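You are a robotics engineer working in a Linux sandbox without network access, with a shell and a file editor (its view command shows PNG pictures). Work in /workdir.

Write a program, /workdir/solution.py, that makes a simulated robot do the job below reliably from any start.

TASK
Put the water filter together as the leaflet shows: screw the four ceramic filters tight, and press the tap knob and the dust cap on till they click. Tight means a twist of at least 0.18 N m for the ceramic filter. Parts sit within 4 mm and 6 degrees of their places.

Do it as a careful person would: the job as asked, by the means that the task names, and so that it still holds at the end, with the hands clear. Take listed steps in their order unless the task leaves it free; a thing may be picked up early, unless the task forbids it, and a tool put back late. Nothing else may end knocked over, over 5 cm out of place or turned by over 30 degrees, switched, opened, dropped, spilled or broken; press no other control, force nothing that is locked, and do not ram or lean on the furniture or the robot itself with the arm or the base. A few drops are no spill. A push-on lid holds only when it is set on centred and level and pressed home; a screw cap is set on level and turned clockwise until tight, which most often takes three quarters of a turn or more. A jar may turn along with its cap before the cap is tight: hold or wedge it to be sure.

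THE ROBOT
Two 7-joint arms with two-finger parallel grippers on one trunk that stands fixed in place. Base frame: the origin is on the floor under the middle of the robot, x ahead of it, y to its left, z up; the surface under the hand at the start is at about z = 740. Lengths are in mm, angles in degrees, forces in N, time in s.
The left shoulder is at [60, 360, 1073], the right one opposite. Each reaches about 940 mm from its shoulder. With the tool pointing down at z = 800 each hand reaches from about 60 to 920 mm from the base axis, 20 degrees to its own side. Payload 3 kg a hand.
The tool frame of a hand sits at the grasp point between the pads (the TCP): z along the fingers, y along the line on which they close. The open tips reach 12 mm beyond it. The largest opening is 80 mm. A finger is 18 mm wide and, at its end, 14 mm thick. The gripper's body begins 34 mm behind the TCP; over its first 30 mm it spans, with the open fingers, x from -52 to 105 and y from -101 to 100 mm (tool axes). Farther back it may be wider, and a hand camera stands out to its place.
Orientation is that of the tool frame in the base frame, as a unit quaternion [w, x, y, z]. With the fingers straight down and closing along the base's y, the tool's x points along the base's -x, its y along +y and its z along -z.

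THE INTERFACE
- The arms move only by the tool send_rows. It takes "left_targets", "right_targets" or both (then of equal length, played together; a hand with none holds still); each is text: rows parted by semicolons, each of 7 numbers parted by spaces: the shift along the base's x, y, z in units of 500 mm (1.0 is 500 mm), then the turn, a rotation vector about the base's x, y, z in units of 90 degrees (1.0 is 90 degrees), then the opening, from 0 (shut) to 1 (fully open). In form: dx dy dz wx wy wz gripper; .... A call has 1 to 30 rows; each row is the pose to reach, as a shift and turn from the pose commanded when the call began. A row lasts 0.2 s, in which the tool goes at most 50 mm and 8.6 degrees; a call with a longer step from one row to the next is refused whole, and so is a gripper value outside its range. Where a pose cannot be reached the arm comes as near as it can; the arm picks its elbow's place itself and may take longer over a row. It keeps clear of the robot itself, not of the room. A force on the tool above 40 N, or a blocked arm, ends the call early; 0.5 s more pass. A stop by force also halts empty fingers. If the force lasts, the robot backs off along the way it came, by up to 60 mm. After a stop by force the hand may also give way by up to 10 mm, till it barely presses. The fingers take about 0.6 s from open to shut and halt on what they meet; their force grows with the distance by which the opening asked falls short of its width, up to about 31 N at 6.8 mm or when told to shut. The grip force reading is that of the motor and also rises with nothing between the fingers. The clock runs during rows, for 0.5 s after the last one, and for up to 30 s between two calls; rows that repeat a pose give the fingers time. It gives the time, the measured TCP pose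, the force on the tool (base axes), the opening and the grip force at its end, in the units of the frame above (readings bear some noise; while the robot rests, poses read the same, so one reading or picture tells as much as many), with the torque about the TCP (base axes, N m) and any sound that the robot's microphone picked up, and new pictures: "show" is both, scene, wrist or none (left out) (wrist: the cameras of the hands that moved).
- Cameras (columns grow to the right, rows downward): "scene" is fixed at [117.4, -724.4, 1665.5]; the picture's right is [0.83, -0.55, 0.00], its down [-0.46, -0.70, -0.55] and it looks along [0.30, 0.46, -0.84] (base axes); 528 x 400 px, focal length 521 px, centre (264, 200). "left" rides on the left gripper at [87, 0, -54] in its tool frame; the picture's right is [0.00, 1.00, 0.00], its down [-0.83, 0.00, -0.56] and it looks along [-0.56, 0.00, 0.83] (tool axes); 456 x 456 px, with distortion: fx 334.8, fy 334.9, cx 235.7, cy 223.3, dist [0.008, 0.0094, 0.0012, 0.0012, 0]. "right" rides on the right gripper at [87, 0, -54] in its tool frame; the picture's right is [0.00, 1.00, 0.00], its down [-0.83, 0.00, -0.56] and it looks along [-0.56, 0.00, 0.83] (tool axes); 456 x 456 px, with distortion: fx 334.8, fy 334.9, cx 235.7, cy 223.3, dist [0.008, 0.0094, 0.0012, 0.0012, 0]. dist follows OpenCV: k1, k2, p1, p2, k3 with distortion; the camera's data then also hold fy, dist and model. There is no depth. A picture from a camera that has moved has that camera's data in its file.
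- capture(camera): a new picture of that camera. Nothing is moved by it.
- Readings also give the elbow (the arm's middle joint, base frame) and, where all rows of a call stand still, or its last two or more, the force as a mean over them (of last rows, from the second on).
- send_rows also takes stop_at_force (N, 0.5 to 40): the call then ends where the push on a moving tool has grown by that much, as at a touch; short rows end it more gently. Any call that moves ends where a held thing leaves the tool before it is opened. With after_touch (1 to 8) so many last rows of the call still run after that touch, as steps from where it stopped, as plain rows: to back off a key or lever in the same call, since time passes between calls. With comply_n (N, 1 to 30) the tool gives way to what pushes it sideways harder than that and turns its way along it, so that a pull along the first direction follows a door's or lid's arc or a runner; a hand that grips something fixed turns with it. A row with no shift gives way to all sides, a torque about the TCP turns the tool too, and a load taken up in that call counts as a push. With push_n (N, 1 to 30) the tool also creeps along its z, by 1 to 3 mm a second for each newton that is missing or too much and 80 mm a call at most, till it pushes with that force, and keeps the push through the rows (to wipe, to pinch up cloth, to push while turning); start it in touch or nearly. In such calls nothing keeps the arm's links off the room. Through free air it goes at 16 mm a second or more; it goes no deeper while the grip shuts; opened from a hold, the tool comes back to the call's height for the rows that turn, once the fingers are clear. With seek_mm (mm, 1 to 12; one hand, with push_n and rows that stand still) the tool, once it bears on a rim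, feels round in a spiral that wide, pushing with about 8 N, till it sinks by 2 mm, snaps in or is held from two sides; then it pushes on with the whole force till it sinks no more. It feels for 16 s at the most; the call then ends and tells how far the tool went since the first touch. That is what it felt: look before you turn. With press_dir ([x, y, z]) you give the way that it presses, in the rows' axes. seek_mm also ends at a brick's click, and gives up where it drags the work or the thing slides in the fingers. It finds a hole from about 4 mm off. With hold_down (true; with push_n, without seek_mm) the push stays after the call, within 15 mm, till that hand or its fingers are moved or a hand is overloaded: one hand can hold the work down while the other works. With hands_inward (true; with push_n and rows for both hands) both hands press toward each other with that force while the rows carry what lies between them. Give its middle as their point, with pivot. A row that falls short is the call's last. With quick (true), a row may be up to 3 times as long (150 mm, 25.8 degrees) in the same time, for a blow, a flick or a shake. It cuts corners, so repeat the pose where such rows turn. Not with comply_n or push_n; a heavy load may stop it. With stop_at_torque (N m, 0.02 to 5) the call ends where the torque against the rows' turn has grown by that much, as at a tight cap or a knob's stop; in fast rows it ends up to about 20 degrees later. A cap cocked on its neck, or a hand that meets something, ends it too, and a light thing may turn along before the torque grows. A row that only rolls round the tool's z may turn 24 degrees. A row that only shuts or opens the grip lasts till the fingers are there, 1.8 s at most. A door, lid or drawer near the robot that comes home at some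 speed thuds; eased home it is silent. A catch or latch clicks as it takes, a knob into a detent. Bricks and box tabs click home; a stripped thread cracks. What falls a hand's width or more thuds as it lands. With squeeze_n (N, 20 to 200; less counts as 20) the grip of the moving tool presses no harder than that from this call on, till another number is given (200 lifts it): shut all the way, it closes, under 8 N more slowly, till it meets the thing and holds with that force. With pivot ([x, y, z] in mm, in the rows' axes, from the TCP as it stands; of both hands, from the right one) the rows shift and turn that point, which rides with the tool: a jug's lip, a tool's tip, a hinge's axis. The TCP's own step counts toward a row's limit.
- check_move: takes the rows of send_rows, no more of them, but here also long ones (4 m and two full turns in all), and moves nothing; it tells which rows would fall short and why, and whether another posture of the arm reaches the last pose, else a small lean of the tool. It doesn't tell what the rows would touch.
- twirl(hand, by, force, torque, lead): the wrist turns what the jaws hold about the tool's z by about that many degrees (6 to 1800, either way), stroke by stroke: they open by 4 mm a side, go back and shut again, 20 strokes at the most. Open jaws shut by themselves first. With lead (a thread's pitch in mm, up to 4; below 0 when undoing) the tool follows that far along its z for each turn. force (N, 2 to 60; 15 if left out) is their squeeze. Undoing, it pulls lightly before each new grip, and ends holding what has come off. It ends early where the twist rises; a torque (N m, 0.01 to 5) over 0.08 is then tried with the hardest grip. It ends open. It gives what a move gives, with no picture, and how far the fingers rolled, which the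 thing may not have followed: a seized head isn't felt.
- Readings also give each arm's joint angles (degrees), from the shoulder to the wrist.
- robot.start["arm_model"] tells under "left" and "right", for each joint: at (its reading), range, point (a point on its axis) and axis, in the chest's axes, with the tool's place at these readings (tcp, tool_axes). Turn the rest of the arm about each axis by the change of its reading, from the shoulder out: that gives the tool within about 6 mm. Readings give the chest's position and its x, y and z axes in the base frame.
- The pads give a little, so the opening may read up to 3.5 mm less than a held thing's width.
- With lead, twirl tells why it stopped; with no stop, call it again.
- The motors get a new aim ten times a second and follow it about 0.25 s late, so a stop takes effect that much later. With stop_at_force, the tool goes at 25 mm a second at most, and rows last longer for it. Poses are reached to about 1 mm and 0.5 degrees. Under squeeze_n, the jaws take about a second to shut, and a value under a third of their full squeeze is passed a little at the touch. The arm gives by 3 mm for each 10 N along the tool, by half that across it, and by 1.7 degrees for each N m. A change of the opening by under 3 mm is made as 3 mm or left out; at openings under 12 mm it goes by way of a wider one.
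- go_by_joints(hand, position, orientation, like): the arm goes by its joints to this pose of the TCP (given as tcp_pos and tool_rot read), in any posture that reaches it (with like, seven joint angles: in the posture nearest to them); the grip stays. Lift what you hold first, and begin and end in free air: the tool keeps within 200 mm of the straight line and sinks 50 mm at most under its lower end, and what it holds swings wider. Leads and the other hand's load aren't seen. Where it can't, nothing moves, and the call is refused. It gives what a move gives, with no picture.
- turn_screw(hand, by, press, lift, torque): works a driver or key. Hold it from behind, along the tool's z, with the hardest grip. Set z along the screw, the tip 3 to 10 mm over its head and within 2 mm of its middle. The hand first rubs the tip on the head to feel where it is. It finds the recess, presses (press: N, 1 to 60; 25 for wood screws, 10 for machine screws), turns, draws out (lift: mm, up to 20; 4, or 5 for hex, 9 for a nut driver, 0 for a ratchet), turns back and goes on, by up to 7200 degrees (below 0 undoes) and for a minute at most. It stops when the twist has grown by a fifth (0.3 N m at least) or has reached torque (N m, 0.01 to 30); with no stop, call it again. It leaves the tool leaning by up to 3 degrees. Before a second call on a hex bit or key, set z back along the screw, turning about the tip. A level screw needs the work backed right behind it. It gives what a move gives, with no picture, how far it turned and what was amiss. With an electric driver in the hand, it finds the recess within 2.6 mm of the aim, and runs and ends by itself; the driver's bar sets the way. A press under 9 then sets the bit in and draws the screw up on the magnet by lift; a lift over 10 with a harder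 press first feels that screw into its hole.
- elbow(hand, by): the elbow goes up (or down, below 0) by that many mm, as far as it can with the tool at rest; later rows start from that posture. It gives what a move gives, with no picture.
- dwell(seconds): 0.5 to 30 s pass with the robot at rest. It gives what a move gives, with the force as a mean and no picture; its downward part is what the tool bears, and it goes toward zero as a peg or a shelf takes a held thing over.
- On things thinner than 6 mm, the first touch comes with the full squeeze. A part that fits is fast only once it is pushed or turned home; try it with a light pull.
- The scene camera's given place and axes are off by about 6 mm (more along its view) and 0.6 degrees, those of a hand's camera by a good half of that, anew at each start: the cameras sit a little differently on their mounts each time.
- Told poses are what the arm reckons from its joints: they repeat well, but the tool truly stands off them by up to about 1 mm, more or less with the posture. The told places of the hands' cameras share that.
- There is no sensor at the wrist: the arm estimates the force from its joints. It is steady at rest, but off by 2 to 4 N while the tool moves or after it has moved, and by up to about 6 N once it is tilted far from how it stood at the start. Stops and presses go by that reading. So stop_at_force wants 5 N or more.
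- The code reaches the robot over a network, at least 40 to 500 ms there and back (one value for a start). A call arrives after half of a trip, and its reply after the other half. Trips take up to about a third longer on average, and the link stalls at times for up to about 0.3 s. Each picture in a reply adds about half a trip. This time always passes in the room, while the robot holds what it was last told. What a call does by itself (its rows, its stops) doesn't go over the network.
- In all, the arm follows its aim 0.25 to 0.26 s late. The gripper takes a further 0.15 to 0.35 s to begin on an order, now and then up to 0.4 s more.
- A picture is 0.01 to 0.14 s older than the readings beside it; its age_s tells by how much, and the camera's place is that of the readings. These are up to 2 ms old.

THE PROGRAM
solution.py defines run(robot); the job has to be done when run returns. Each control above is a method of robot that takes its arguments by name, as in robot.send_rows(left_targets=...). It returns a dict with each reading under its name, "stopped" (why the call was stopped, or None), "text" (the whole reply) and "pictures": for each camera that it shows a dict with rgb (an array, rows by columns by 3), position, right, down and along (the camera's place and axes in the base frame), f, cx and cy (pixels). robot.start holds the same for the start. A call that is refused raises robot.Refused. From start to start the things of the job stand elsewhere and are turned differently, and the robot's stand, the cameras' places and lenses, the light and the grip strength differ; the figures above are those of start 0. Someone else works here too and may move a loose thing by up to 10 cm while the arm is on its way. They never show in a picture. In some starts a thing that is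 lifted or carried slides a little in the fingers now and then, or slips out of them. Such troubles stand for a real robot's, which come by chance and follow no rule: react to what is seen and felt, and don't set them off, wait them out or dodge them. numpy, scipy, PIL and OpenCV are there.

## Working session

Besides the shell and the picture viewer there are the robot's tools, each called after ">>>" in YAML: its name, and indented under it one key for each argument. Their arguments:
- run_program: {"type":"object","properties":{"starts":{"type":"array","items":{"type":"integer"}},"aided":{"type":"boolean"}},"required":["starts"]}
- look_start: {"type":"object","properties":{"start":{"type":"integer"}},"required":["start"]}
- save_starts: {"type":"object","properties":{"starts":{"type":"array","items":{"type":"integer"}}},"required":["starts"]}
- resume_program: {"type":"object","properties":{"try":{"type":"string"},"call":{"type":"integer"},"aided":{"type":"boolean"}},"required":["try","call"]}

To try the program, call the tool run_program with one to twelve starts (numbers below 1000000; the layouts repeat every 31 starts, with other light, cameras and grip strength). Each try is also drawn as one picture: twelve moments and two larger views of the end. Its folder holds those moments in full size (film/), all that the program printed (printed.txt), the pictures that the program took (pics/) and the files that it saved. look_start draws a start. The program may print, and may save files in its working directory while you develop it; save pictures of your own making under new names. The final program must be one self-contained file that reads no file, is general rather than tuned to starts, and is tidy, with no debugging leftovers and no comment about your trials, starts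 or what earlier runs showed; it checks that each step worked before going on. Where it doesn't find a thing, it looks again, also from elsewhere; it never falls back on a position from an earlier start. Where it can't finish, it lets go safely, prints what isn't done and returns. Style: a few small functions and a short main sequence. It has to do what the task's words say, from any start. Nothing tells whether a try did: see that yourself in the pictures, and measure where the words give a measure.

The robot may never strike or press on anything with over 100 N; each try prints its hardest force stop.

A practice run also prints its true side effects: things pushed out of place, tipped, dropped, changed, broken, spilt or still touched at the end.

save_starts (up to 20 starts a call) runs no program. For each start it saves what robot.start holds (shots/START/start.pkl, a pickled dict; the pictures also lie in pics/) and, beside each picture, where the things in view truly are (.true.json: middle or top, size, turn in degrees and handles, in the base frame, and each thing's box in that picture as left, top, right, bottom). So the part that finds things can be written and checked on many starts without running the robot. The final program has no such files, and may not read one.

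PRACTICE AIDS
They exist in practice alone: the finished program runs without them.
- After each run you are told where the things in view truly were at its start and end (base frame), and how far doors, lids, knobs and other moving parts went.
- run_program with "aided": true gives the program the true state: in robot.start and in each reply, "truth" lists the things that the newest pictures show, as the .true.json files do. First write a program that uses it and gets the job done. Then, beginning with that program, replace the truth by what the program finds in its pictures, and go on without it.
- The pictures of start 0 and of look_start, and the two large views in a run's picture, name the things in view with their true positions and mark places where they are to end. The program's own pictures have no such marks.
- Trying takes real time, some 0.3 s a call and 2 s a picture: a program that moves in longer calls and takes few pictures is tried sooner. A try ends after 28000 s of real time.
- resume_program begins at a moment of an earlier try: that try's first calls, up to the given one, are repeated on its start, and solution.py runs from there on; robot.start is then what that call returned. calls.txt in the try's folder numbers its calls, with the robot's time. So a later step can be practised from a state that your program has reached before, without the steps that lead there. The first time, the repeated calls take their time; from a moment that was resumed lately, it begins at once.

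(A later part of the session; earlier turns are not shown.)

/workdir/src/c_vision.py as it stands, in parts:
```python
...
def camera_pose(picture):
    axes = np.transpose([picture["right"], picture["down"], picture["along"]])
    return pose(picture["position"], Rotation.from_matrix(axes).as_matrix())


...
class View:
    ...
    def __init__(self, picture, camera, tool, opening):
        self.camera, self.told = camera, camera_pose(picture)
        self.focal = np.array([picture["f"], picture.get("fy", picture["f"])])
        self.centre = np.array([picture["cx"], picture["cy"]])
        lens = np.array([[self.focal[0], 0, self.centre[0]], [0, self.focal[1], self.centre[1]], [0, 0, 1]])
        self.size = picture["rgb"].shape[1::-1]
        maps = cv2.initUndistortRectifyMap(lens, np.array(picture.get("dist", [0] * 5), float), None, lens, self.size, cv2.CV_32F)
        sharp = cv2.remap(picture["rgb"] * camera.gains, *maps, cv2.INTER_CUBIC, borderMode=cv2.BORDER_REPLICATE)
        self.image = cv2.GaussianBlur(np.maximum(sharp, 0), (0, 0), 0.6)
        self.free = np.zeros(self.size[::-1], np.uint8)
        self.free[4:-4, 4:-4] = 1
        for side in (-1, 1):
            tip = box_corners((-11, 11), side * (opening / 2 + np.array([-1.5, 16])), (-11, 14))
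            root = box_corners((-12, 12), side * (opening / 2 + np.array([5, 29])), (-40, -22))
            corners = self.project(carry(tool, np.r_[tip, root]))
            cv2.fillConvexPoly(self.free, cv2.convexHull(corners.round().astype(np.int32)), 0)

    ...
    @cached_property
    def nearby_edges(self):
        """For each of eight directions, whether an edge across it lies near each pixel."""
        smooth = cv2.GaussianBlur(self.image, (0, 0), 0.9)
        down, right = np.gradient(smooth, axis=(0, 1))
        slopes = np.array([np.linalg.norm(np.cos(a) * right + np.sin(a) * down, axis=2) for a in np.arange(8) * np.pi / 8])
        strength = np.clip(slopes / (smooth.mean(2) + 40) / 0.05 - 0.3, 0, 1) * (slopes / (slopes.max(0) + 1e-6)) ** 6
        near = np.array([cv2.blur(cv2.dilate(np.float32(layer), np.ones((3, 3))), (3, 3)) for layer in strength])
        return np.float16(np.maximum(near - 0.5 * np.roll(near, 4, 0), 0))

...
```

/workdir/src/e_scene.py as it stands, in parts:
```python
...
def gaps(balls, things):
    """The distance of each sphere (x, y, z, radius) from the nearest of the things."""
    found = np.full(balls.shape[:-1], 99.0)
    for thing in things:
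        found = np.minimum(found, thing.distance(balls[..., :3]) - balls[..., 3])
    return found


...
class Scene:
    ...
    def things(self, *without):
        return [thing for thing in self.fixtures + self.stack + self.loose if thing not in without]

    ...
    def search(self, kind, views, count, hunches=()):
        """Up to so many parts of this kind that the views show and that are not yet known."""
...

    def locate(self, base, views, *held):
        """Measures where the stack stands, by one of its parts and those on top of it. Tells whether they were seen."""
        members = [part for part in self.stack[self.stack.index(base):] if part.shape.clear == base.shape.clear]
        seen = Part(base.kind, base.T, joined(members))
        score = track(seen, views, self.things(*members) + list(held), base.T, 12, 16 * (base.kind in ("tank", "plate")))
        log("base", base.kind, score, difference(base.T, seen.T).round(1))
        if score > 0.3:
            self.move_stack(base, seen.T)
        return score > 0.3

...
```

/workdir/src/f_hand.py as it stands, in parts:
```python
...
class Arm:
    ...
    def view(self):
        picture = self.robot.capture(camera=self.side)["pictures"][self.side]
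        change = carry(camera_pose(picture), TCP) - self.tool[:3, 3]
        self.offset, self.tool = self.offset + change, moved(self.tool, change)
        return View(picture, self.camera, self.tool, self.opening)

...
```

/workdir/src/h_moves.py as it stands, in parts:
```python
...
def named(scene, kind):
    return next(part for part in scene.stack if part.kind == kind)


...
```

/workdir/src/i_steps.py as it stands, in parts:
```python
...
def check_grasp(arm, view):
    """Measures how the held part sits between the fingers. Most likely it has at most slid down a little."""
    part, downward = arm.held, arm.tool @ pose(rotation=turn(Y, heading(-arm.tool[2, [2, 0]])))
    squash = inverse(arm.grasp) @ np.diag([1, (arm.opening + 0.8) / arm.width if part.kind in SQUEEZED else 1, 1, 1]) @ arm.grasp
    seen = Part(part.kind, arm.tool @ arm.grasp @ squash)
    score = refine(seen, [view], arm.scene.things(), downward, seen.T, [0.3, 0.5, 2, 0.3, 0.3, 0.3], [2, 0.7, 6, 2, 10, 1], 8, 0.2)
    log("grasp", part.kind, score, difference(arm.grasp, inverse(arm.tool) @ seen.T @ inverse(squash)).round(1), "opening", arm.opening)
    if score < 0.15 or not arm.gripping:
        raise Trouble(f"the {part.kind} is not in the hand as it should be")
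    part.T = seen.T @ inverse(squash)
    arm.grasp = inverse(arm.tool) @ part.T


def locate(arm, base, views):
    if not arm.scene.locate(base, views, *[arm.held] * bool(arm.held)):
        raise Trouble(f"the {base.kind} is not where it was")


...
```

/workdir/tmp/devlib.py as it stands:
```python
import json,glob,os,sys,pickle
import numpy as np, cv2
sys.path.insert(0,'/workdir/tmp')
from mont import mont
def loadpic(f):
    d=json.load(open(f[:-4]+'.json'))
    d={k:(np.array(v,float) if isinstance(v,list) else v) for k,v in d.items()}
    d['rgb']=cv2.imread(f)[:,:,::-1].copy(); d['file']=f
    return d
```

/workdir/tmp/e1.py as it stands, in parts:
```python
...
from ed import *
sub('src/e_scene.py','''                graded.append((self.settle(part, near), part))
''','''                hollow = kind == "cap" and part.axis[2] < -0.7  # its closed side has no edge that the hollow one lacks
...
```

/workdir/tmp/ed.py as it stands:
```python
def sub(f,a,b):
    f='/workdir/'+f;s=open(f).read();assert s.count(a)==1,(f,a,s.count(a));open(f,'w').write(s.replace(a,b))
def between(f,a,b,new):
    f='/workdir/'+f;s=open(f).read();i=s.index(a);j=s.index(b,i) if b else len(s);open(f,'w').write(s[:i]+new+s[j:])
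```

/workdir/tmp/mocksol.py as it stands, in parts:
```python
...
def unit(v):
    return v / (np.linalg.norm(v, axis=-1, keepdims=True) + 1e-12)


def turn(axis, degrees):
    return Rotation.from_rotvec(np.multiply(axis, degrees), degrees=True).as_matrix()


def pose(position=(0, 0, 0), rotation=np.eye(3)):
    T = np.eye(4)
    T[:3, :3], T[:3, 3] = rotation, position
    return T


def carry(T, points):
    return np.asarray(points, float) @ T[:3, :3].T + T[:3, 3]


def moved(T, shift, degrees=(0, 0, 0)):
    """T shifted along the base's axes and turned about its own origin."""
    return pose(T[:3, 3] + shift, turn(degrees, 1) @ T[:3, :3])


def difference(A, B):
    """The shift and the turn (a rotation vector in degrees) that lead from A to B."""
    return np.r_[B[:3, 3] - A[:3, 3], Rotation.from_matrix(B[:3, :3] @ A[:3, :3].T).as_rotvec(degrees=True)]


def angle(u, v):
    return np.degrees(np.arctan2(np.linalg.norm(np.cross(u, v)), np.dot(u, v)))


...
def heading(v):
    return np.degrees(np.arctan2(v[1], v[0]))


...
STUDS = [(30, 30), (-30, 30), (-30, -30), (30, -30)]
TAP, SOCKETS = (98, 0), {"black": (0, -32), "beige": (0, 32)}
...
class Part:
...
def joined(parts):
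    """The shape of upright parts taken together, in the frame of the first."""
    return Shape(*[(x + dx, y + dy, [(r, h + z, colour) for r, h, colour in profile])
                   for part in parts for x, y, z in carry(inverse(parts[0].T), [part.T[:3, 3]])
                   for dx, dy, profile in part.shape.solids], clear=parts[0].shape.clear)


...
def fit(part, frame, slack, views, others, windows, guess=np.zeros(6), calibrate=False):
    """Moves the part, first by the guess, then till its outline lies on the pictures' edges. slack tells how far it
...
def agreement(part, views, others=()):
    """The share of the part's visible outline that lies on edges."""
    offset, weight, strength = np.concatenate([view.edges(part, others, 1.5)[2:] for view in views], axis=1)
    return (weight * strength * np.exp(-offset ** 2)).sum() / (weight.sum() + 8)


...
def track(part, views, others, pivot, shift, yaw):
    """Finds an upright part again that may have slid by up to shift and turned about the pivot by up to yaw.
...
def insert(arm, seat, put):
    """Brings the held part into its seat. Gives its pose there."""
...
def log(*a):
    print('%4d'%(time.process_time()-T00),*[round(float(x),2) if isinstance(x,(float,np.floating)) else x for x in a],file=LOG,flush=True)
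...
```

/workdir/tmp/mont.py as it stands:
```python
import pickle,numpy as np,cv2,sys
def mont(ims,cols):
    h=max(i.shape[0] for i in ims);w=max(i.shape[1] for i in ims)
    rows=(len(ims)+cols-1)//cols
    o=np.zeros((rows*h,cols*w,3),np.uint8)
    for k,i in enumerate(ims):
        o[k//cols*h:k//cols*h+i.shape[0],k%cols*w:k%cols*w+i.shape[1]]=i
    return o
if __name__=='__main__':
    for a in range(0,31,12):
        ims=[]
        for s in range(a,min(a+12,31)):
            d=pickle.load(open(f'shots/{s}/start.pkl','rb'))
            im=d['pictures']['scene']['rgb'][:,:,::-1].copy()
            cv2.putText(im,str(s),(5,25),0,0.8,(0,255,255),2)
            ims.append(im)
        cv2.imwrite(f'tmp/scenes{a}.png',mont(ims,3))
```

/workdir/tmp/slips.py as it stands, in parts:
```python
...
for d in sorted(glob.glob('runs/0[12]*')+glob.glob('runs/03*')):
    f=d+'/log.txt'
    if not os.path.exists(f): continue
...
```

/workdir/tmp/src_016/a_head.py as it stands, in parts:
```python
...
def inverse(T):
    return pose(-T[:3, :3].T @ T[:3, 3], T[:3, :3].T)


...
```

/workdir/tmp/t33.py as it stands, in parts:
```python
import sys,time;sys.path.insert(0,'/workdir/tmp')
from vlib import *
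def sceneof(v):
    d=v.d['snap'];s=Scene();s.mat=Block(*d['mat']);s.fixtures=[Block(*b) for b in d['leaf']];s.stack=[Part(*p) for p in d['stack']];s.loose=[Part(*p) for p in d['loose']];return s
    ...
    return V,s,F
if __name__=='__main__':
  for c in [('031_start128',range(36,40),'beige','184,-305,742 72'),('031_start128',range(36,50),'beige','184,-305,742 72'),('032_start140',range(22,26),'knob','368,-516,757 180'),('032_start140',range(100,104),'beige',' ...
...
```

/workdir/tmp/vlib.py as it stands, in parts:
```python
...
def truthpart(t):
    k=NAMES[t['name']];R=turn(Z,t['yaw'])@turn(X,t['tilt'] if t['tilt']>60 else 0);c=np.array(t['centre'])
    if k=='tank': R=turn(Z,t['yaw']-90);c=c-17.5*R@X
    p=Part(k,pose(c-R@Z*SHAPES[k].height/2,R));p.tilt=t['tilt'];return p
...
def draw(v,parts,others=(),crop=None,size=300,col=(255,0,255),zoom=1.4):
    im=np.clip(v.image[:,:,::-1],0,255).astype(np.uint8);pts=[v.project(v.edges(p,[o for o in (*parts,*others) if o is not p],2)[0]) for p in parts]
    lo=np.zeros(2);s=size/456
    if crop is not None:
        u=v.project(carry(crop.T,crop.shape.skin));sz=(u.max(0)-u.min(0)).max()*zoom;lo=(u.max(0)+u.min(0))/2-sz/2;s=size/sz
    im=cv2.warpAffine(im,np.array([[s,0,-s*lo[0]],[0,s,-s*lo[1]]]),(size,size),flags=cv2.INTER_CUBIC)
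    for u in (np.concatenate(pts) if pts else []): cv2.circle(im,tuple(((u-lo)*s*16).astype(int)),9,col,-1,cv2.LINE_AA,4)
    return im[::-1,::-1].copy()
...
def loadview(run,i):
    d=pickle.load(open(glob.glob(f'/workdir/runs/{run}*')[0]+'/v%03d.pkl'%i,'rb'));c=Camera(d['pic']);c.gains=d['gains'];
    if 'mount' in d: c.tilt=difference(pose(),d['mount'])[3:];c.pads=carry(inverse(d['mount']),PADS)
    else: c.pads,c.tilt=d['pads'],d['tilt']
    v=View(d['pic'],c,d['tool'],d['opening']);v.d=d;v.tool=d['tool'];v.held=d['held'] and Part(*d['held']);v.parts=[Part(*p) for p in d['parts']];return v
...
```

```bash
cd /workdir; export OMP_NUM_THREADS=1 OPENBLAS_NUM_THREADS=1; cat > tmp/w1.py <<'E'
import sys,re,time;sys.path.insert(0,'/workdir/tmp')
from vlib import *
from t33 import sceneof
def cases(runs,kinds=('washer','filter')):
    for r in runs:
        L=open(r+'/log.txt').read().split('\n');prev=None
        for i,l in enumerate(L):
            m=re.match(r'v(\d+) \d+ grasp (\w+)',l)
            if m and m[2] in kinds:
                nxt=[x for x in L[i+1:i+3] if ' base ' in x]
                if nxt:
                    k=int(m[1])
                    if prev==k-1: yield r.split('/')[-1],m[2],k-1,k,float(nxt[0].split()[3])
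                    prev=k
def setup(run,idx,basekind='plate'):
    V=[loadview(run,i) for i in idx];s=sceneof(V[0]);base=named(s,basekind)
    members=[p for p in s.stack[s.stack.index(base):] if p.shape.clear==base.shape.clear]
    return V,s,base,members
if __name__=='__main__':
  for run,kind,a,b,sc in cases(sorted(glob.glob('/workdir/runs/035*')),('washer',)):
    V,s,base,members=setup(run,(a,b));sh=joined(members);oth=s.things(*members)+[V[1].held]
    seen=Part('plate',base.T,sh);s0=track(seen,V,oth,base.T,12,16);T0=seen.T
    rng=np.random.default_rng(0);R=[]
    for k in range(25):
        p=Part('plate',moved(base.T,rng.normal(size=3)*(2.5,2.5,1),(0,0,rng.normal()*2.5)),sh)
        fit(p,p.T,[2.2,2.2,1.5,.01,.01,2.7],V,oth,(5,3,2,1.5));R.append((agreement(p,V,oth),p.T))
    s1,T1=max(R,key=lambda r:r[0])
    print(run,a,len(members)-1,sc,round(s0,2),round(s1,2),difference(base.T,T0).round(1)[[0,1,2,5]],difference(base.T,T1).round(1)[[0,1,2,5]],flush=True)
E
time python tmp/w1.py
```

```text
035_start159 57 0 0.32 0.28 0.41 [-0.4 -0.3 -0.6 -0.4] [-0.3 -0.2 -0.9 -0.4]
035_start159 64 1 0.56 0.58 0.6 [-0.2 -0.1 -1.1  0.5] [-0.2 -0.2 -1.   0.5]
035_start159 77 2 0.31 0.28 0.53 [-0.9 -1.1  0.3  0.6] [-1.2 -0.1  2.   0.9]
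035_start159 88 2 0.47 0.42 0.56 [ 0.3 -0.1  0.1  0.6] [-0.2  0.6  1.2  0.5]
035_start159 101 3 0.38 0.33 0.49 [-0.   0.4 -0.5  0.1] [ 0.3  0.2 -1.4 -1.2]
035_start169 67 0 0.53 0.54 0.47 [ 2.8 -0.6 -1.2  0.5] [ 2.7 -0.5 -1.3  0.2]
035_start169 74 1 0.6 0.6 0.6 [ 0.5 -0.4  0.4  0.3] [ 0.5 -0.4  0.4  0.3]
035_start169 81 2 0.42 0.38 0.56 [-1.1 -0.4 -0.1  0.3] [-1.7  0.4  1.4 -0.1]
035_start169 92 2 0.52 0.51 0.54 [ 0.5 -0.3  1.   0.1] [ 0.7 -0.3  1.7  0.6]
035_start170 70 0 0.6 0.6 0.6 [-1.1 -1.2 -0.1  0.3] [-1.1 -1.3 -0.1  0.4]
035_start170 77 1 0.44 0.49 0.48 [ 2.   0.4 -0.8  0.6] [ 1.9  0.9 -0.8  0.8]
035_start170 84 2 0.45 0.45 0.52 [ 0.1 -0.8  1.3  0.1] [ 0.6  1.2 -0.2 -0.7]
035_start170 91 3 0.55 0.56 0.6 [-0.   0.9 -0.9 -0.2] [-0.1  0.7 -0.7 -0.1]
035_start172 53 0 0.48 0.49 0.6 [-1.6  1.3  0.   0.5] [-1.5  1.5 -0.6  0.5]
035_start172 66 1 0.51 0.51 0.53 [ 0.8  0.2 -0.9 -0.1] [ 0.8  0.1 -0.6 -0.3]
035_start172 73 2 0.52 0.51 0.56 [ 0.1  0.1  0.8 -0.2] [ 0.1 -0.1  1.  -0.1]
035_start172 80 3 0.53 0.49 0.5 [ 1.1 -1.2  1.3  0. ] [ 1.3 -1.7  1.1 -0.5]
035_start175 55 0 0.52 0.53 0.58 [ 1.  -1.7  0.3 -0.3] [ 0.9 -1.6  0.2 -0.3]
035_start175 68 1 0.45 0.43 0.54 [ 0.9 -0.4  0.4  0.2] [ 0.8 -0.4 -0.2 -0.1]
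035_start175 75 2 0.61 0.62 0.61 [ 0.5  0.2 -0.6  0.3] [ 0.5  0.3 -0.7  0.4]
035_start175 82 3 0.34 0.47 0.42 [-1.7  0.7  1.3 -0.5] [-1.6  1.3  1.8 -0.5]
real	1m34.706s
user	1m33.622s
sys	0m1.148s
```

```bash
cd /workdir; export OMP_NUM_THREADS=1 OPENBLAS_NUM_THREADS=1; cat > tmp/w2.py <<'E'
from w1 import *
V,s,base,members=setup('035_start169',(81,82))
print(V[0].d.keys())
print([t for t in V[1].d['truth'] if 'plate' in t['name'] or 'washer' in t['name']])
print(base.middle,heading(base.T[:,0]),V[1].held.middle)
ims=[]
for run,idx in (('035_start169',(81,82)),('035_start159',(77,78))):
    V,s,base,members=setup(run,idx);oth=s.things(base)+[V[1].held]
    rng=np.random.default_rng(0);R=[]
    for k in range(25):
        p=Part('plate',moved(base.T,rng.normal(size=3)*(2.5,2.5,1),(0,0,rng.normal()*2.5)))
        fit(p,p.T,[2.2,2.2,1.5,.01,.01,2.7],V,oth,(5,3,2,1.5,1.5));R.append((agreement(p,V,oth),p.T))
    R.sort(key=lambda r:-r[0])
    for sc,T in R[:8]: print(round(sc,2),difference(base.T,T).round(1)[[0,1,2,5]])
    ims+=[draw(v,[Part('plate',R[0][1])],oth,size=680) for v in V]
cv2.imwrite('/workdir/tmp/a.png',mont(ims,2))
E
cd tmp; python w2.py
```

```text
dict_keys(['side', 'pic', 'tool', 'q', 'opening', 'gains', 'pads', 'tilt', 'truth', 'snap', 'held', 'parts'])
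[{'name': 'blue filter plate', 'centre': [491.0, 69.0, 902.0], 'size': [159.0, 159.0, 41.0], 'yaw': -91.0, 'tilt': 0, 'foot_top_z': [882.0, 923.0]}, {'name': 'red rubber washer', 'centre': [461.0, 99.0, 897.0], 'size': [30.0, 29.0, 8.0], 'yaw': 116.0, 'tilt': 0, 'foot_top_z': [893.0, 901.0]}, {'name': 'red rubber washer', 'centre': [319.0, -413.0, 744.0], 'size': [30.0, 29.0, 8.0], 'yaw': -172.0, 'tilt': 0, 'foot_top_z': [740.0, 748.0]}, {'name': 'red rubber washer', 'centre': [521.0, 100.0, 897.0], 'size': [30.0, 29.0, 8.0], 'yaw': -20.0, 'tilt': 0, 'foot_top_z': [893.0, 901.0]}, {'name': 'red rubber washer', 'centre': [462.0, 38.0, 923.0], 'size': [30.0, 29.0, 8.0], 'yaw': -12.0, 'tilt': 1, 'foot_top_z': [919.0, 927.0]}]
[491.4400218   69.06219682 901.42740135] 0.3361205889941552 [460.82606899  38.7662585  923.00804269]
0.47 [-1.7  0.3  1.3  1.5]
0.43 [-1.  -0.4  0.3 -1.2]
0.43 [-1.7  0.3  1.2  2.9]
0.43 [-1.1 -0.7  0.2 -0.9]
0.43 [-1.8  0.6 -0.1 -1. ]
0.39 [-1.2 -0.5  0.7  1.2]
0.39 [-1.  -1.   0.3 -0.9]
0.39 [-0.9 -0.4  0.4  1.1]
0.44 [-1.3 -0.4  1.9  1.4]
0.42 [-1.2 -0.  -0.2  0.3]
0.42 [-1.2 -0.2 -0.5  0.3]
0.39 [-0.7 -1.   1.   2.7]
0.37 [-0.8 -1.   0.6  0.4]
0.36 [-0.8 -1.   0.7  4.5]
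0.34 [-0.8 -1.1  0.5  0.5]
0.34 [-1.6  0.8  0.6  3.9]
```

View /workdir/tmp/a.png

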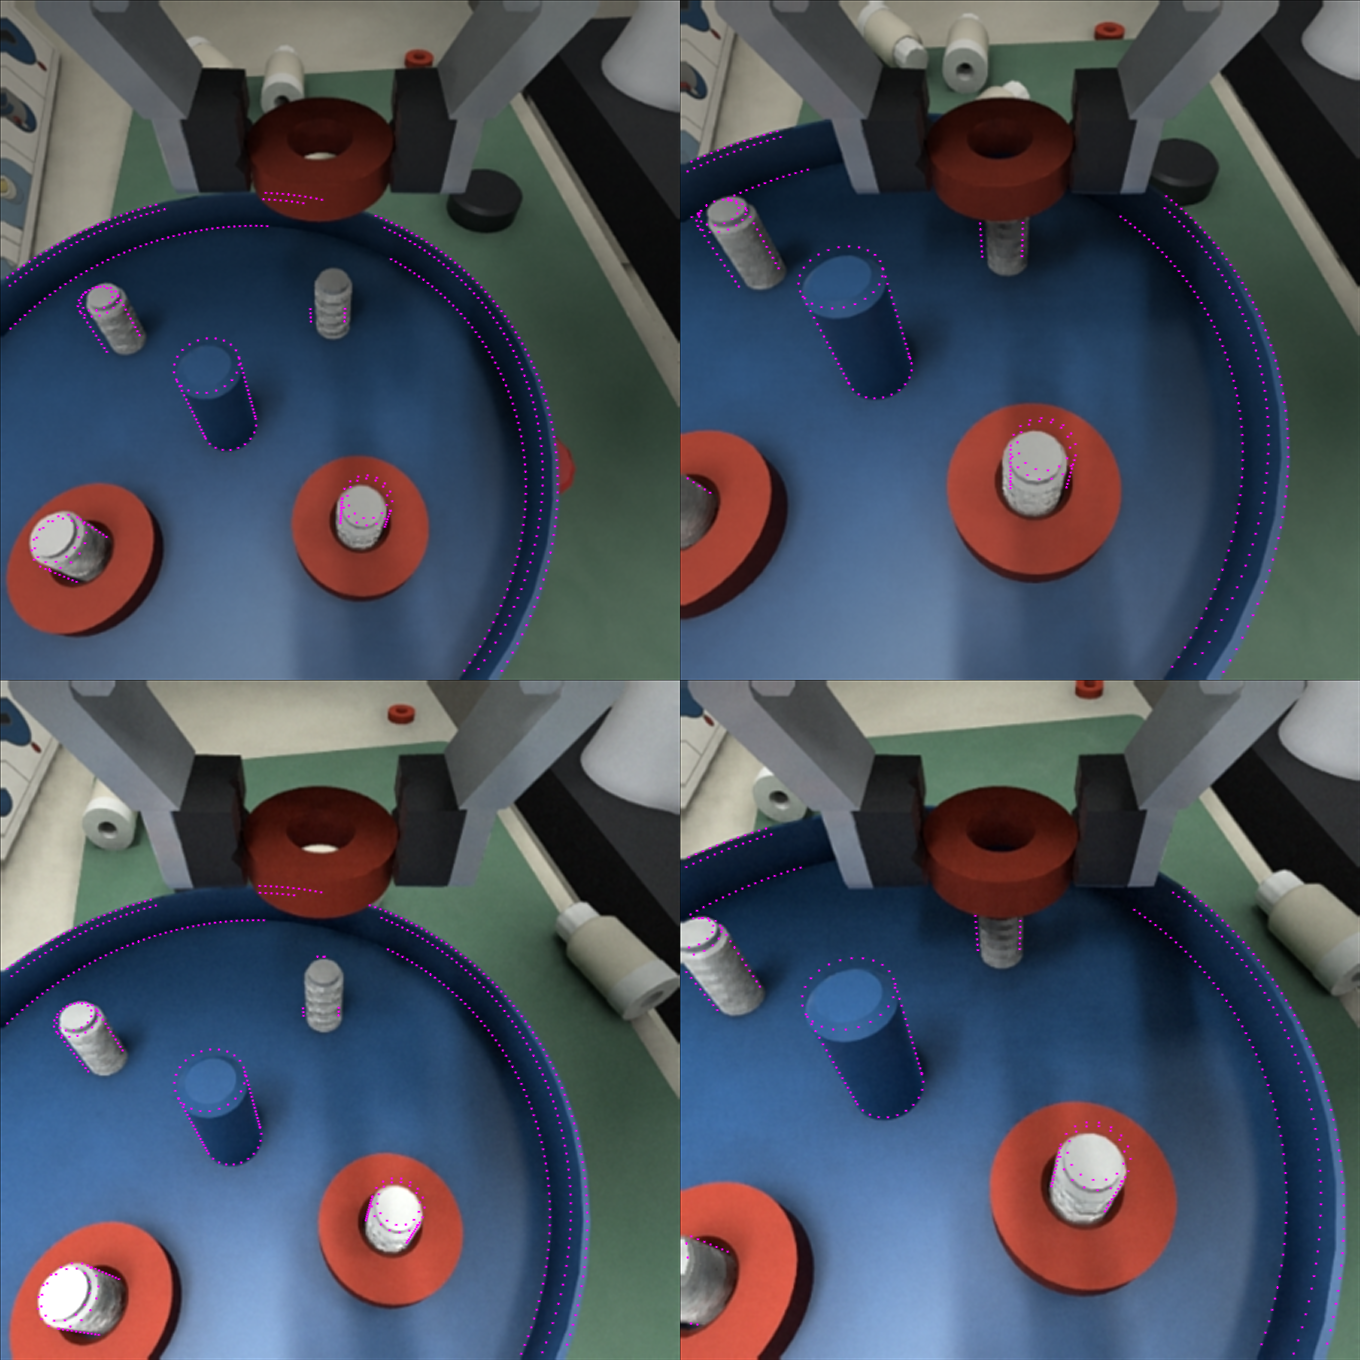

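```bash
cd /workdir; export OMP_NUM_THREADS=1 OPENBLAS_NUM_THREADS=1; cp -r src tmp/bak_035; python - <<'E'
import sys;sys.path.insert(0,'/workdir/tmp')
from ed import *
sub('src/c_vision.py','self.camera, self.told = camera, camera_pose(picture)','self.camera, self.told, self.covers = camera, camera_pose(picture), []  # covers: what only this view has in it')
sub('src/c_vision.py','        for thing in things:\n            seen[seen]','        for thing in [*things, *self.covers]:\n            seen[seen]')
sub('src/e_scene.py','def locate(self, base, views, *held):','def locate(self, base, views):')
sub('src/e_scene.py','self.things(*members) + list(held), base.T','self.things(*members), base.T')
sub('src/i_steps.py','arm.scene.locate(base, views, *[arm.held] * bool(arm.held))','arm.scene.locate(base, views)')
sub('src/i_steps.py','    arm.grasp = inverse(arm.tool) @ part.T\n','    arm.grasp, view.covers = inverse(arm.tool) @ part.T, [Part(part.kind, part.T)]\n')
E
cat > tmp/w3.py <<'E'
from w1 import *
import copy
RUNS=sorted(glob.glob('/workdir/runs/029*')+glob.glob('/workdir/runs/031*')+glob.glob('/workdir/runs/035*'))
def load(run,a,b):
    V,s,base,members=setup(run,(a,b))
    for v in V: v.covers=[v.held]
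    T=V[1].d['truth'] or []
    tp=[t for t in T+(V[0].d['truth'] or []) if 'plate' in t['name']]
    th=[t for t in T if NAMES.get(t['name'])==V[1].held.kind and np.linalg.norm(t['centre']-V[1].held.middle)<6]
    if not tp: return None
    off=(th[0]['centre']-V[1].held.middle) if th else np.full(3,np.nan)
    P=pose(tp[0]['centre'],turn(Z,tp[0]['yaw']))
    return V,s,base,members,P,off
def err(T,P,V,off):
    h=V[1].held.middle
    near=lambda T:min(carry(T,[(*x,0) for x in STUDS]),key=lambda p:np.linalg.norm((p-h)[:2]))
    e=near(P)-near(T)-off;e[2]=P[2,3]-20.5-T[2,3]-off[2]
    R=V[1].tool[:3,:3];x=unit(R[:,0]*[1,1,0]);y=np.cross(Z,x)
    return np.r_[e@x,e@y,e[2],(heading(P[:,0])-heading(T[:,0])+45)%90-45]
def chroma(v,p):
    w=copy.copy(v);w.__dict__.pop('nearby_edges',None);w.image=np.float32(v.image*(110/(v.image.mean(2,keepdims=True)+10))**p);return w
def variant(V,s,base,members,washers=True,p=0,tr=None):
    if not washers: members=[m for m in members if m.kind!='washer']
    seen=Part('plate',base.T,joined(members));W=[chroma(v,p) for v in V] if p else V
    return (tr or track)(seen,W,s.things(*members),base.T,12,16),seen.T
def bench(variants,part,of=2,every=1,kinds=('washer','filter')):
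    out=[]
    for run,kind,a,b,sc in list(cases(RUNS,kinds))[::every][part::of]:
        c=load(run,a,b)
        if not c: continue
        V,s,base,members,P,off=c;r=[]
        for kw in variants:
            score,T=variant(V,s,base,members,**kw);r.append(np.r_[score,err(T,P,V,off)])
        out.append((run,kind,a,np.array(r)))
    return out
def report(out,names):
    for kind in ('washer','filter'):
        A=np.array([o[3] for o in out if o[1]==kind and np.isfinite(o[3]).all()])
        for i,n in enumerate(names if len(A) else []):
            d=np.hypot(A[:,i,1],A[:,i,2])
            print(kind,len(A),n,'score %.2f min %.2f'%(A[:,i,0].mean(),A[:,i,0].min()),'mean',A[:,i,1:].mean(0).round(2),'sd',A[:,i,1:].std(0).round(2),'worst',np.sort(d)[-4:].round(1))
def main(variants,**kw):
    import multiprocessing as mp
    global job
    def job(i): return bench(variants,i,**kw)
    with mp.Pool(2) as p: out=sum(p.map(_j,(0,1)),[])
    pickle.dump(out,open('/workdir/tmp/w3.pkl','wb'));report(out,[str({k:getattr(v,'__name__',v) for k,v in x.items()}) for x in variants]);return out
def _j(i): return job(i)
if __name__=='__main__': main([{},dict(washers=False),dict(p=.7),dict(p=.7,washers=False),dict(p=1,washers=False)])
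E
cd tmp; time python w3.py
```

```text
washer 61 {} score 0.51 min 0.27 mean [ 0.18 -0.13 -0.68 -0.07] sd [0.73 0.63 0.89 0.6 ] worst [1.8 1.9 2.2 2.4]
washer 61 {'washers': False} score 0.53 min 0.30 mean [ 0.13 -0.14 -0.78 -0.02] sd [0.68 0.58 0.83 0.54] worst [1.7 1.7 1.7 1.8]
washer 61 {'p': 0.7} score 0.51 min 0.32 mean [ 0.19 -0.16 -0.7  -0.07] sd [0.62 0.58 0.72 0.51] worst [1.7 1.8 1.8 2. ]
washer 61 {'p': 0.7, 'washers': False} score 0.53 min 0.34 mean [ 0.11 -0.15 -0.71 -0.04] sd [0.61 0.58 0.73 0.48] worst [1.6 1.8 1.8 1.9]
washer 61 {'p': 1, 'washers': False} score 0.47 min 0.32 mean [ 0.15 -0.13 -0.63 -0.05] sd [0.62 0.56 0.63 0.5 ] worst [1.6 1.7 1.8 1.8]
filter 44 {} score 0.62 min 0.48 mean [ 0.14 -0.2  -0.47 -0.05] sd [0.52 0.49 0.55 0.4 ] worst [1.2 1.2 1.2 1.2]
filter 44 {'washers': False} score 0.61 min 0.44 mean [ 0.11 -0.2  -0.49 -0.08] sd [0.5  0.49 0.57 0.35] worst [1.1 1.1 1.2 1.5]
filter 44 {'p': 0.7} score 0.56 min 0.35 mean [ 0.08 -0.19 -0.54 -0.07] sd [0.51 0.49 0.61 0.42] worst [1.1 1.2 1.2 1.2]
filter 44 {'p': 0.7, 'washers': False} score 0.56 min 0.32 mean [ 0.03 -0.17 -0.58 -0.1 ] sd [0.48 0.49 0.59 0.36] worst [1.1 1.1 1.2 1.2]
filter 44 {'p': 1, 'washers': False} score 0.46 min 0.23 mean [-0.07 -0.16 -0.69 -0.15] sd [0.5  0.48 0.64 0.39] worst [1.2 1.2 1.4 1.5]
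real	4m56.054s
user	9m25.577s
sys	0m13.615s
```

```bash
cd /workdir/tmp; python - <<'E'
import pickle,numpy as np
np.set_printoptions(linewidth=200,suppress=True)
o=pickle.load(open('w3.pkl','rb'))
for r,k,a,A in o:
    if (r[-3:],a) in (('159',77),('169',81),('159',57)) or np.hypot(*A[1,1:3])>1.55: print(r,k,a,*[x.round(1) for x in A[[0,1,3]]])
E
```

```text
029_start93 washer 67 [ 0.6 -1.3  1.4 -2.2 -0.3] [ 0.6 -1.3  1.4 -2.2 -0.3] [ 0.6 -1.1  1.4 -1.7 -0.3]
031_start130 washer 71 [ 0.5  2.2  0.5 -0.1 -0.8] [ 0.5  1.6  0.4 -0.1 -0.2] [ 0.5  1.5  0.3 -0.2 -0.2]
035_start159 washer 57 [ 0.3 -0.2 -0.3 -1.9  0.4] [ 0.3 -0.2 -0.3 -1.9  0.4] [ 0.3 -0.2 -0.2 -1.6  0.3]
035_start159 washer 77 [ 0.3  1.6  0.3  1.5 -0.6] [ 0.3  1.4  0.3  1.1 -0.3] [ 0.4  0.6 -0.4  1.8 -0.3]
031_start129 washer 82 [ 0.6 -1.5 -1.2 -1.4  0. ] [ 0.6 -1.3 -1.1 -1.2 -0.1] [ 0.5 -1.4 -1.2 -1.   0.1]
035_start169 washer 81 [ 0.4  1.9  1.5  0.8 -1.6] [ 0.4  1.3  0.7  0.6 -0.3] [ 0.6  0.4  0.1 -0.7 -0.4]
035_start175 washer 55 [ 0.6  1.4  1.  -1.  -0.7] [ 0.6  1.4  1.  -1.  -0.7] [ 0.6  1.3  1.  -0.8 -0.7]
```

```bash
cd /workdir; python - <<'E'
import glob,re,collections
S=collections.defaultdict(list);Hs=collections.defaultdict(list)
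for r in sorted(glob.glob('runs/02[5-9]*')+glob.glob('runs/03[15]*')):
    try: L=open(r+'/log.txt').read().split('\n')
    except: continue
    kind=None;D=[];final=False
    def flush():
        if D and final:
            S[kind].append(len(D));Hs[kind].append(D[-1][2])
            if len(D)>1: print(r[5:],kind,[d[2] for d in D])
        D.clear()
    for l in L:
        m=re.search(r"== \('(\w+)'",l)
        if m: flush();kind=m[1]
        if ' put ' in l: flush();final='True' in l
        m=re.search(r' down \[(.*)\]',l)
        if m: D.append([float(x) for x in m[1].split()])
    flush()
import numpy as np
for k in S: print(k,len(S[k]),sum(n>1 for n in S[k]),np.percentile(Hs[k],[0,10,50,90,100]).round(1),np.sort(Hs[k])[-4:])
E
grep -n "black" runs/035_start169/log.txt | sed -n '2,24p' | cut -c1-140
```

```text
027_start67 knob [18.9, 17.6, 19.5, 20.7, 20.7, 3.0]
028_start49 knob [20.3, 20.3, 20.1, 20.4, 20.1, 20.3, 20.2, 20.3, 20.2, 20.2, 20.4, 20.1, 20.3, 20.4, 18.7, 20.1, 20.3, -0.8]
028_start49 knob [20.4, 20.6, 20.5, 20.5, 20.4, 20.6, 20.6, 20.4, 20.5, 20.5, 20.5, 20.4, 20.5, 20.5, 17.6, 20.4, 20.4, -0.3]
028_start60 knob [21.1, 16.5, 5.0]
028_start92 knob [18.2, 17.8, 19.8, 17.8, 1.9]
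029_start111 knob [19.9, 19.6, 19.9, 19.9, 20.0, 17.9, 2.1]
035_start159 washer [14.3, 13.8, 13.8, 13.6, 15.0, 14.6, 14.8, 15.0, 17.5, 20.2, 10.7, 10.2]
035_start169 washer [13.7, 14.0, 15.6, 14.6, 13.5, 12.9, 13.0, 12.3, 14.2, 13.1, 10.2]
035_start170 knob [16.2, 16.4, 16.5, 16.9, 13.8, 4.8]
035_start171 knob [18.4, 18.6, 18.7, 18.5, 18.4, 18.6, 14.4, 1.4]
035_start175 knob [19.1, 17.1, 17.7, 1.5]
plate 28 0 [-1.3 -0.1  0.5  1.1  2.8] [1.1 1.1 1.4 2.8]
clear 51 0 [-2.3 -1.2 -0.1  1.   6. ] [1.2 1.4 2.5 6. ]
lid 22 0 [-1.2 -0.4 -0.   0.6  1. ] [0.4 0.6 0.8 1. ]
cup 22 0 [-0.5 -0.3  0.2  1.   2. ] [1.  1.  1.4 2. ]
plug 39 0 [-2.3 -0.6  0.5  2.3  5.3] [2.5 4.1 4.5 5.3]
cap 19 0 [-0.4  0.4  1.1  1.4  1.5] [1.3 1.4 1.4 1.5]
knob 29 9 [-2.4 -0.4  2.2  4.2  5. ] [4.  4.8 4.9 5. ]
beige 24 0 [-0.7 -0.6  1.2  2.3  4.8] [2.2 2.3 2.7 4.8]
black 23 0 [-1.3 -0.6  2.1  4.3  4.9] [4.2 4.3 4.8 4.9]
washer 90 2 [-1.1 -0.6  0.   1.3 10.2] [ 4.1  5.1 10.2 10.2]
filter 84 0 [4.2 5.  5.9 6.5 7.4] [6.7 6.8 6.8 7.4]
52: 111 == ('black', 'tank', (0, -32, 50)) wall 412 call 144
53: 113 plan black [ 258. -333.  789.] 6.48 4.57 left 24.0 [ 49.  39.  21.  92.  14.  49. -91.]
54:v40 114 look black 0.6 0.66 [-3.2 -0.7  1.8 -1.6  2.9 -0. ]
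55:v41 115 look black 0.61 0.65 [ 0.1 -0.  -0.3  0.7 -1.  -0. ]
57:v42 115 grasp black 0.66 [ 0.3  0.5  0.5 -0.3  0.   0.1] opening 17.3
60:v43 116 grasp black 0.63 [-0.1  0.2 -0.6 -0.   0.   0. ] opening 17.3
63:v44 116 grasp black 0.59 [ 0.7 -0.3  1.6  0.  -0.  -0. ] opening 17.3
67:v45v46 117 inspect black 0.62 [-7.7 -0.6  0.5 -0.7  7.6 -0. ]
68: 117 TROUBLE the black does not sit as it should
70: 124 == ('black', 'tank', (0, -32, 50)) wall 460 call 183
71: 126 plan black [489. 102. 839.] 3.94 1.01 right 0.0 [ 31.  21.  17. 107.  -8.  53. -35.]
72:v51 128 look black 0.57 0.57 [ 1.9 -1.1 -0.3  0.  -0.  -0. ]
73:v52 128 look black 0.54 0.49 [-0.  -0.1 -0.5  0.  -0.  -0. ]
75:v53v54 128 inspect black 0.47 [  3.   -1.5  -3.   -0.4   2.7 148. ]
```

```bash
cd /workdir; export OMP_NUM_THREADS=1; cat > tmp/w4.py <<'E'
from w1 import *
np.set_printoptions(linewidth=200,suppress=True)
for r in sorted(glob.glob('/workdir/runs/02[7-9]*')+glob.glob('/workdir/runs/03[15]*')):
    try: L=open(r+'/log.txt').read().split('\n')
    except: continue
    kind=None;D=[];vi=None;base=''
    def flush():
        if D and kind=='knob' and final:
            v=loadview(r.split('/')[-1],vi);s=sceneof(v);T=s.stack[0].T;tr=[t for t in v.d['truth'] or [] if 'steel' in t['name']];th=[t for t in v.d['truth'] or [] if 'knob' in t['name']]
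            e=''
            if tr and th:
                P=truthpart(tr[0]).T;e=((carry(P,(*TAP,0))-carry(T,(*TAP,0))-(th[0]['centre']-v.held.middle))@T[:3,:3]).round(1)[:2]
            print(r[-12:],v.d['side'][0],'slant %3.0f'%angle(v.tool[:3,2],-Z),'n',len(D),'first z',D[0][2],'last',(np.array(D[-1][:3])@T[:3,:3]).round(1),'toolx',(v.tool[:3,0]@T[:3,:3]).round(1)[:2],'base',base,'truth',e)
        D.clear()
    for l in L:
        m=re.search(r"== \('(\w+)'",l)
        if m: flush();kind=m[1]
        if kind!='knob': continue
        if ' put ' in l: flush();final='True' in l
        if m:=re.match(r'v(\d+) \d+ grasp',l): vi=int(m[1])
        if m:=re.search(r'base tank (\S+)',l):
            if not D: base=m[1]
        if m:=re.search(r' down \[(.*)\]',l): D.append([float(x) for x in m[1].split()])
E
cd tmp; python w4.py
```

```text
Traceback (most recent call last):
  File "/workdir/tmp/w4.py", line 17, in <module>
    if m: flush();kind=m[1]
          ~~~~~^^
  File "/workdir/tmp/w4.py", line 9, in flush
    v=loadview(r.split('/')[-1],vi);s=sceneof(v);T=s.stack[0].T;tr=[t for t in v.d['truth'] or [] if 'steel' in t['name']];th=[t for t in v.d['truth'] or [] if 'knob' in t['name']]
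  File "/workdir/tmp/vlib.py", line 32, in loadview
    d=pickle.load(open(glob.glob(f'/workdir/runs/{run}*')[0]+'/v%03d.pkl'%i,'rb'));c=Camera(d['pic']);c.gains=d['gains'];
                                                             ~~~~~~~~~~~~^~
TypeError: %d format: a real number is required, not NoneType
```

```bash
cd /workdir/tmp; export OMP_NUM_THREADS=1; sed -i "s/if D and kind=='knob' and final:/if D and kind=='knob' and final and vi is not None:/; s/re.match(r'v(\\\\d+) \\\\d+ grasp',l)/re.match(r'v(\\\\d+) +\\\\d+ grasp',l)/" w4.py; grep -n "knob" ../runs/035_start170/log.txt | head -12 | cut -c1-150; python w4.py
```

```text
5:  94 [('tank', 540, 70, 818), ('plate', 567, 260, 769), ('lid', 392, 360, 763), ('clear', 620, 458, 798), ('filter', 588, -343, 768), ('filter', 332
7:  94 == ('knob', 'tank', (98, 0, 64)) wall 296 call 52
8:  96 plan knob [ 577. -282.  762.] 29.83 13.85 right 90.0 [ 16.  26.   1. 116. -23.  55. -35.]
9:v20  98 look knob 0.64 0.7 [ 1.  -0.3 -1.3  1.   2.3  0.8]
10:v21  98 look knob 0.67 0.68 [-0.5 -0.1  0.6 -0.9 -2.3 -0.6]
12:v22  98 grasp knob 0.48 [-0.2  0.5  0.1  0.  -0.  -0. ] opening 33.3
15:v23  99 grasp knob 0.57 [ 0.  -0.1  0.3  0.1 -0.  -0. ] opening 33.3
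18: 100 plan knob [ 600. -150.  762.] 4.28 2.31 right 72.0 [   8.   28.    7.  115.   20.   45. -122.]
20:v26 102 look knob 0.73 0.73 [ 2.6  0.8 -0.5 -0.  -0.  -0.3]
21:v27 102 look knob 0.7 0.63 [ 0.1 -0.   0.2  0.   0.   0.1]
23:v28 103 grasp knob 0.51 [ 0.3  0.1  0.8 -0.   0.  -0. ] opening 24.4
26:v29 104 grasp knob 0.55 [-0.1  0.   0.1  0.   0.   0. ] opening 24.4
/027_start62 r slant  72 n 1 first z 2.0 last [ 0.5 -0.6  2. ] toolx [0.2 0.2] base 0.47 truth [-0.1 -0.3]
/027_start66 r slant  90 n 1 first z 2.9 last [ 0.8 -0.9  2.9] toolx [-0.  0.] base 0.6 truth [ 1.  -3.6]
/027_start67 r slant  72 n 6 first z 18.9 last [1.2 0.2 3. ] toolx [-0.3  0.1] base 0.65 truth [ 1.3 -0.1]
/027_start68 r slant  90 n 1 first z 2.2 last [-0.2 -0.1  2.2] toolx [ 0. -0.] base 0.73 truth [ 0.6 -3.5]
/028_start49 r slant   0 n 18 first z 20.3 last [-0.8 -0.4 -0.8] toolx [0.2 1. ] base 0.55 truth [-0.1  6.2]
/028_start49 r slant   0 n 18 first z 20.4 last [ 0.2  0.5 -0.3] toolx [0.2 1. ] base 0.65 truth [0.5 6.1]
/028_start49 r slant  90 n 1 first z 2.6 last [ 0.6 -0.3  2.6] toolx [0. 0.] base 0.53 truth [-0.  -0.5]
/028_start50 r slant  72 n 1 first z 2.8 last [0.  0.2 2.8] toolx [-0.3  0.2] base 0.67 truth [0.4 0.4]
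/028_start60 r slant  56 n 3 first z 21.1 last [-1.9 -0.2  5. ] toolx [0.6 0. ] base 0.37 truth [-2.   0.1]
/028_start92 l slant  90 n 5 first z 18.2 last [0.2 2.2 1.9] toolx [-0.  0.] base 0.56 truth [0.1 0.2]
029_start101 l slant  18 n 1 first z 1.0 last [-0.5 -0.6  1. ] toolx [-0.8 -0.5] base 0.5 truth [-1.2 -1.5]
029_start101 r slant  90 n 1 first z 2.6 last [ 0.2 -0.1  2.6] toolx [0. 0.] base 0.42 truth [-0.6 -0.7]
029_start105 l slant  72 n 1 first z 1.4 last [-0.9  0.1  1.4] toolx [-0.3  0.1] base 0.64 truth [-0.2  0.1]
029_start111 r slant  90 n 7 first z 19.9 last [0.5 2.  2.1] toolx [ 0. -0.] base 0.62 truth [0.  4.9]
029_start114 r slant  64 n 1 first z 2.4 last [-0.7 -0.1  2.4] toolx [ 0.4 -0.1] base 0.71 truth [-1.9  0.5]
/029_start93 r slant  72 n 1 first z 1.9 last [0.5 0.  1.9] toolx [0.2 0.2] base  truth [1.8 0.2]
031_start127 l slant  64 n 1 first z 3.1 last [0.3 0.3 3.1] toolx [-0.4 -0.2] base 0.68 truth [0.2 1.2]
031_start128 r slant  90 n 1 first z 2.5 last [ 0.2 -0.5  2.5] toolx [0. 0.] base 0.69 truth [ 1.3 -0.4]
031_start129 r slant  64 n 1 first z 1.3 last [ 0.1 -0.1  1.3] toolx [-0.4  0.2] base 0.53 truth [0.6 0.9]
031_start130 r slant  90 n 1 first z 2.7 last [ 0.4 -0.1  2.7] toolx [0. 0.] base 0.67 truth [-0.4 -0.2]
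031_start135 r slant  70 n 1 first z 4.0 last [-0.9  0.1  4. ] toolx [ 0.3 -0.2] base 0.66 truth [-1.2  0.6]
031_start137 r slant  64 n 1 first z 3.5 last [-1.2  0.3  3.5] toolx [ 0.4 -0.1] base  truth [-1.6  0.7]
035_start159 r slant  90 n 1 first z 1.7 last [0.2 0.1 1.7] toolx [ 0. -0.] base 0.63 truth [1.4 0.4]
035_start169 r slant  56 n 1 first z 4.9 last [-1.   0.2  4.9] toolx [ 0.5 -0.2] base  truth [-1.7  1. ]
035_start170 r slant  72 n 1 first z -2.4 last [ 0.2 -0.4 -2.4] toolx [-0.3  0.1] base  truth [-32.8  75.4]
035_start170 r slant  53 n 6 first z 16.2 last [ 2.7 -0.3  4.8] toolx [-0.6  0.2] base 0.64 truth [ 1.8 -1.6]
035_start171 r slant  72 n 1 first z -1.9 last [ 0.2  0.2 -1.9] toolx [-0.3  0.1] base 0.36 truth [42.9 81.3]
035_start171 l slant  64 n 8 first z 18.4 last [-0.4  1.8  1.4] toolx [-0.4 -0.2] base 0.59 truth [-0.5  3.8]
035_start172 r slant  72 n 1 first z 2.1 last [0.4 0.1 2.1] toolx [-0.3  0.2] base 0.56 truth [-0.2 -0.5]
035_start175 l slant  72 n 4 first z 19.1 last [-0.3 -1.8  1.5] toolx [-0.3 -0.2] base 0.55 truth [-1.2 -3.4]
```

```bash
cd /workdir/tmp; export OMP_NUM_THREADS=1; cat > w5.py <<'E'
from w1 import *
np.set_printoptions(linewidth=200,suppress=True)
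def kcases(runs):
  for r in runs:
    try: L=open(r+'/log.txt').read().split('\n')
    except: continue
    kind=None
    for i,l in enumerate(L):
        m=re.search(r"== \('(\w+)'",l)
        if m: kind=m[1]
        if kind=='knob' and (m:=re.match(r'v(\d+)v(\d+) +\d+ base tank (\S+)',l)): yield r.split('/')[-1],int(m[1]),int(m[2]),float(m[3])
KR=sorted(glob.glob('/workdir/runs/02[7-9]*')+glob.glob('/workdir/runs/03[15]*'))
if __name__=='__main__':
    ims=[]
    for run,a,b,sc in kcases(KR):
        if run in('027_start66','029_start111','035_start175','035_start171'):
            v=loadview(run,b+1);T=sceneof(v).stack[0];print(run,a,sc)
            for i in (a,b):
                ims.append(draw(loadview(run,i),[T],size=340,crop=Part('cap',T.T@pose((*TAP,65))),zoom=2.2))
    cv2.imwrite('/workdir/tmp/a.png',mont(ims,4))
E
python w5.py
```

```text
029_start111 20 0.62
035_start171 20 0.36
035_start171 33 0.59
035_start175 20 0.55
```

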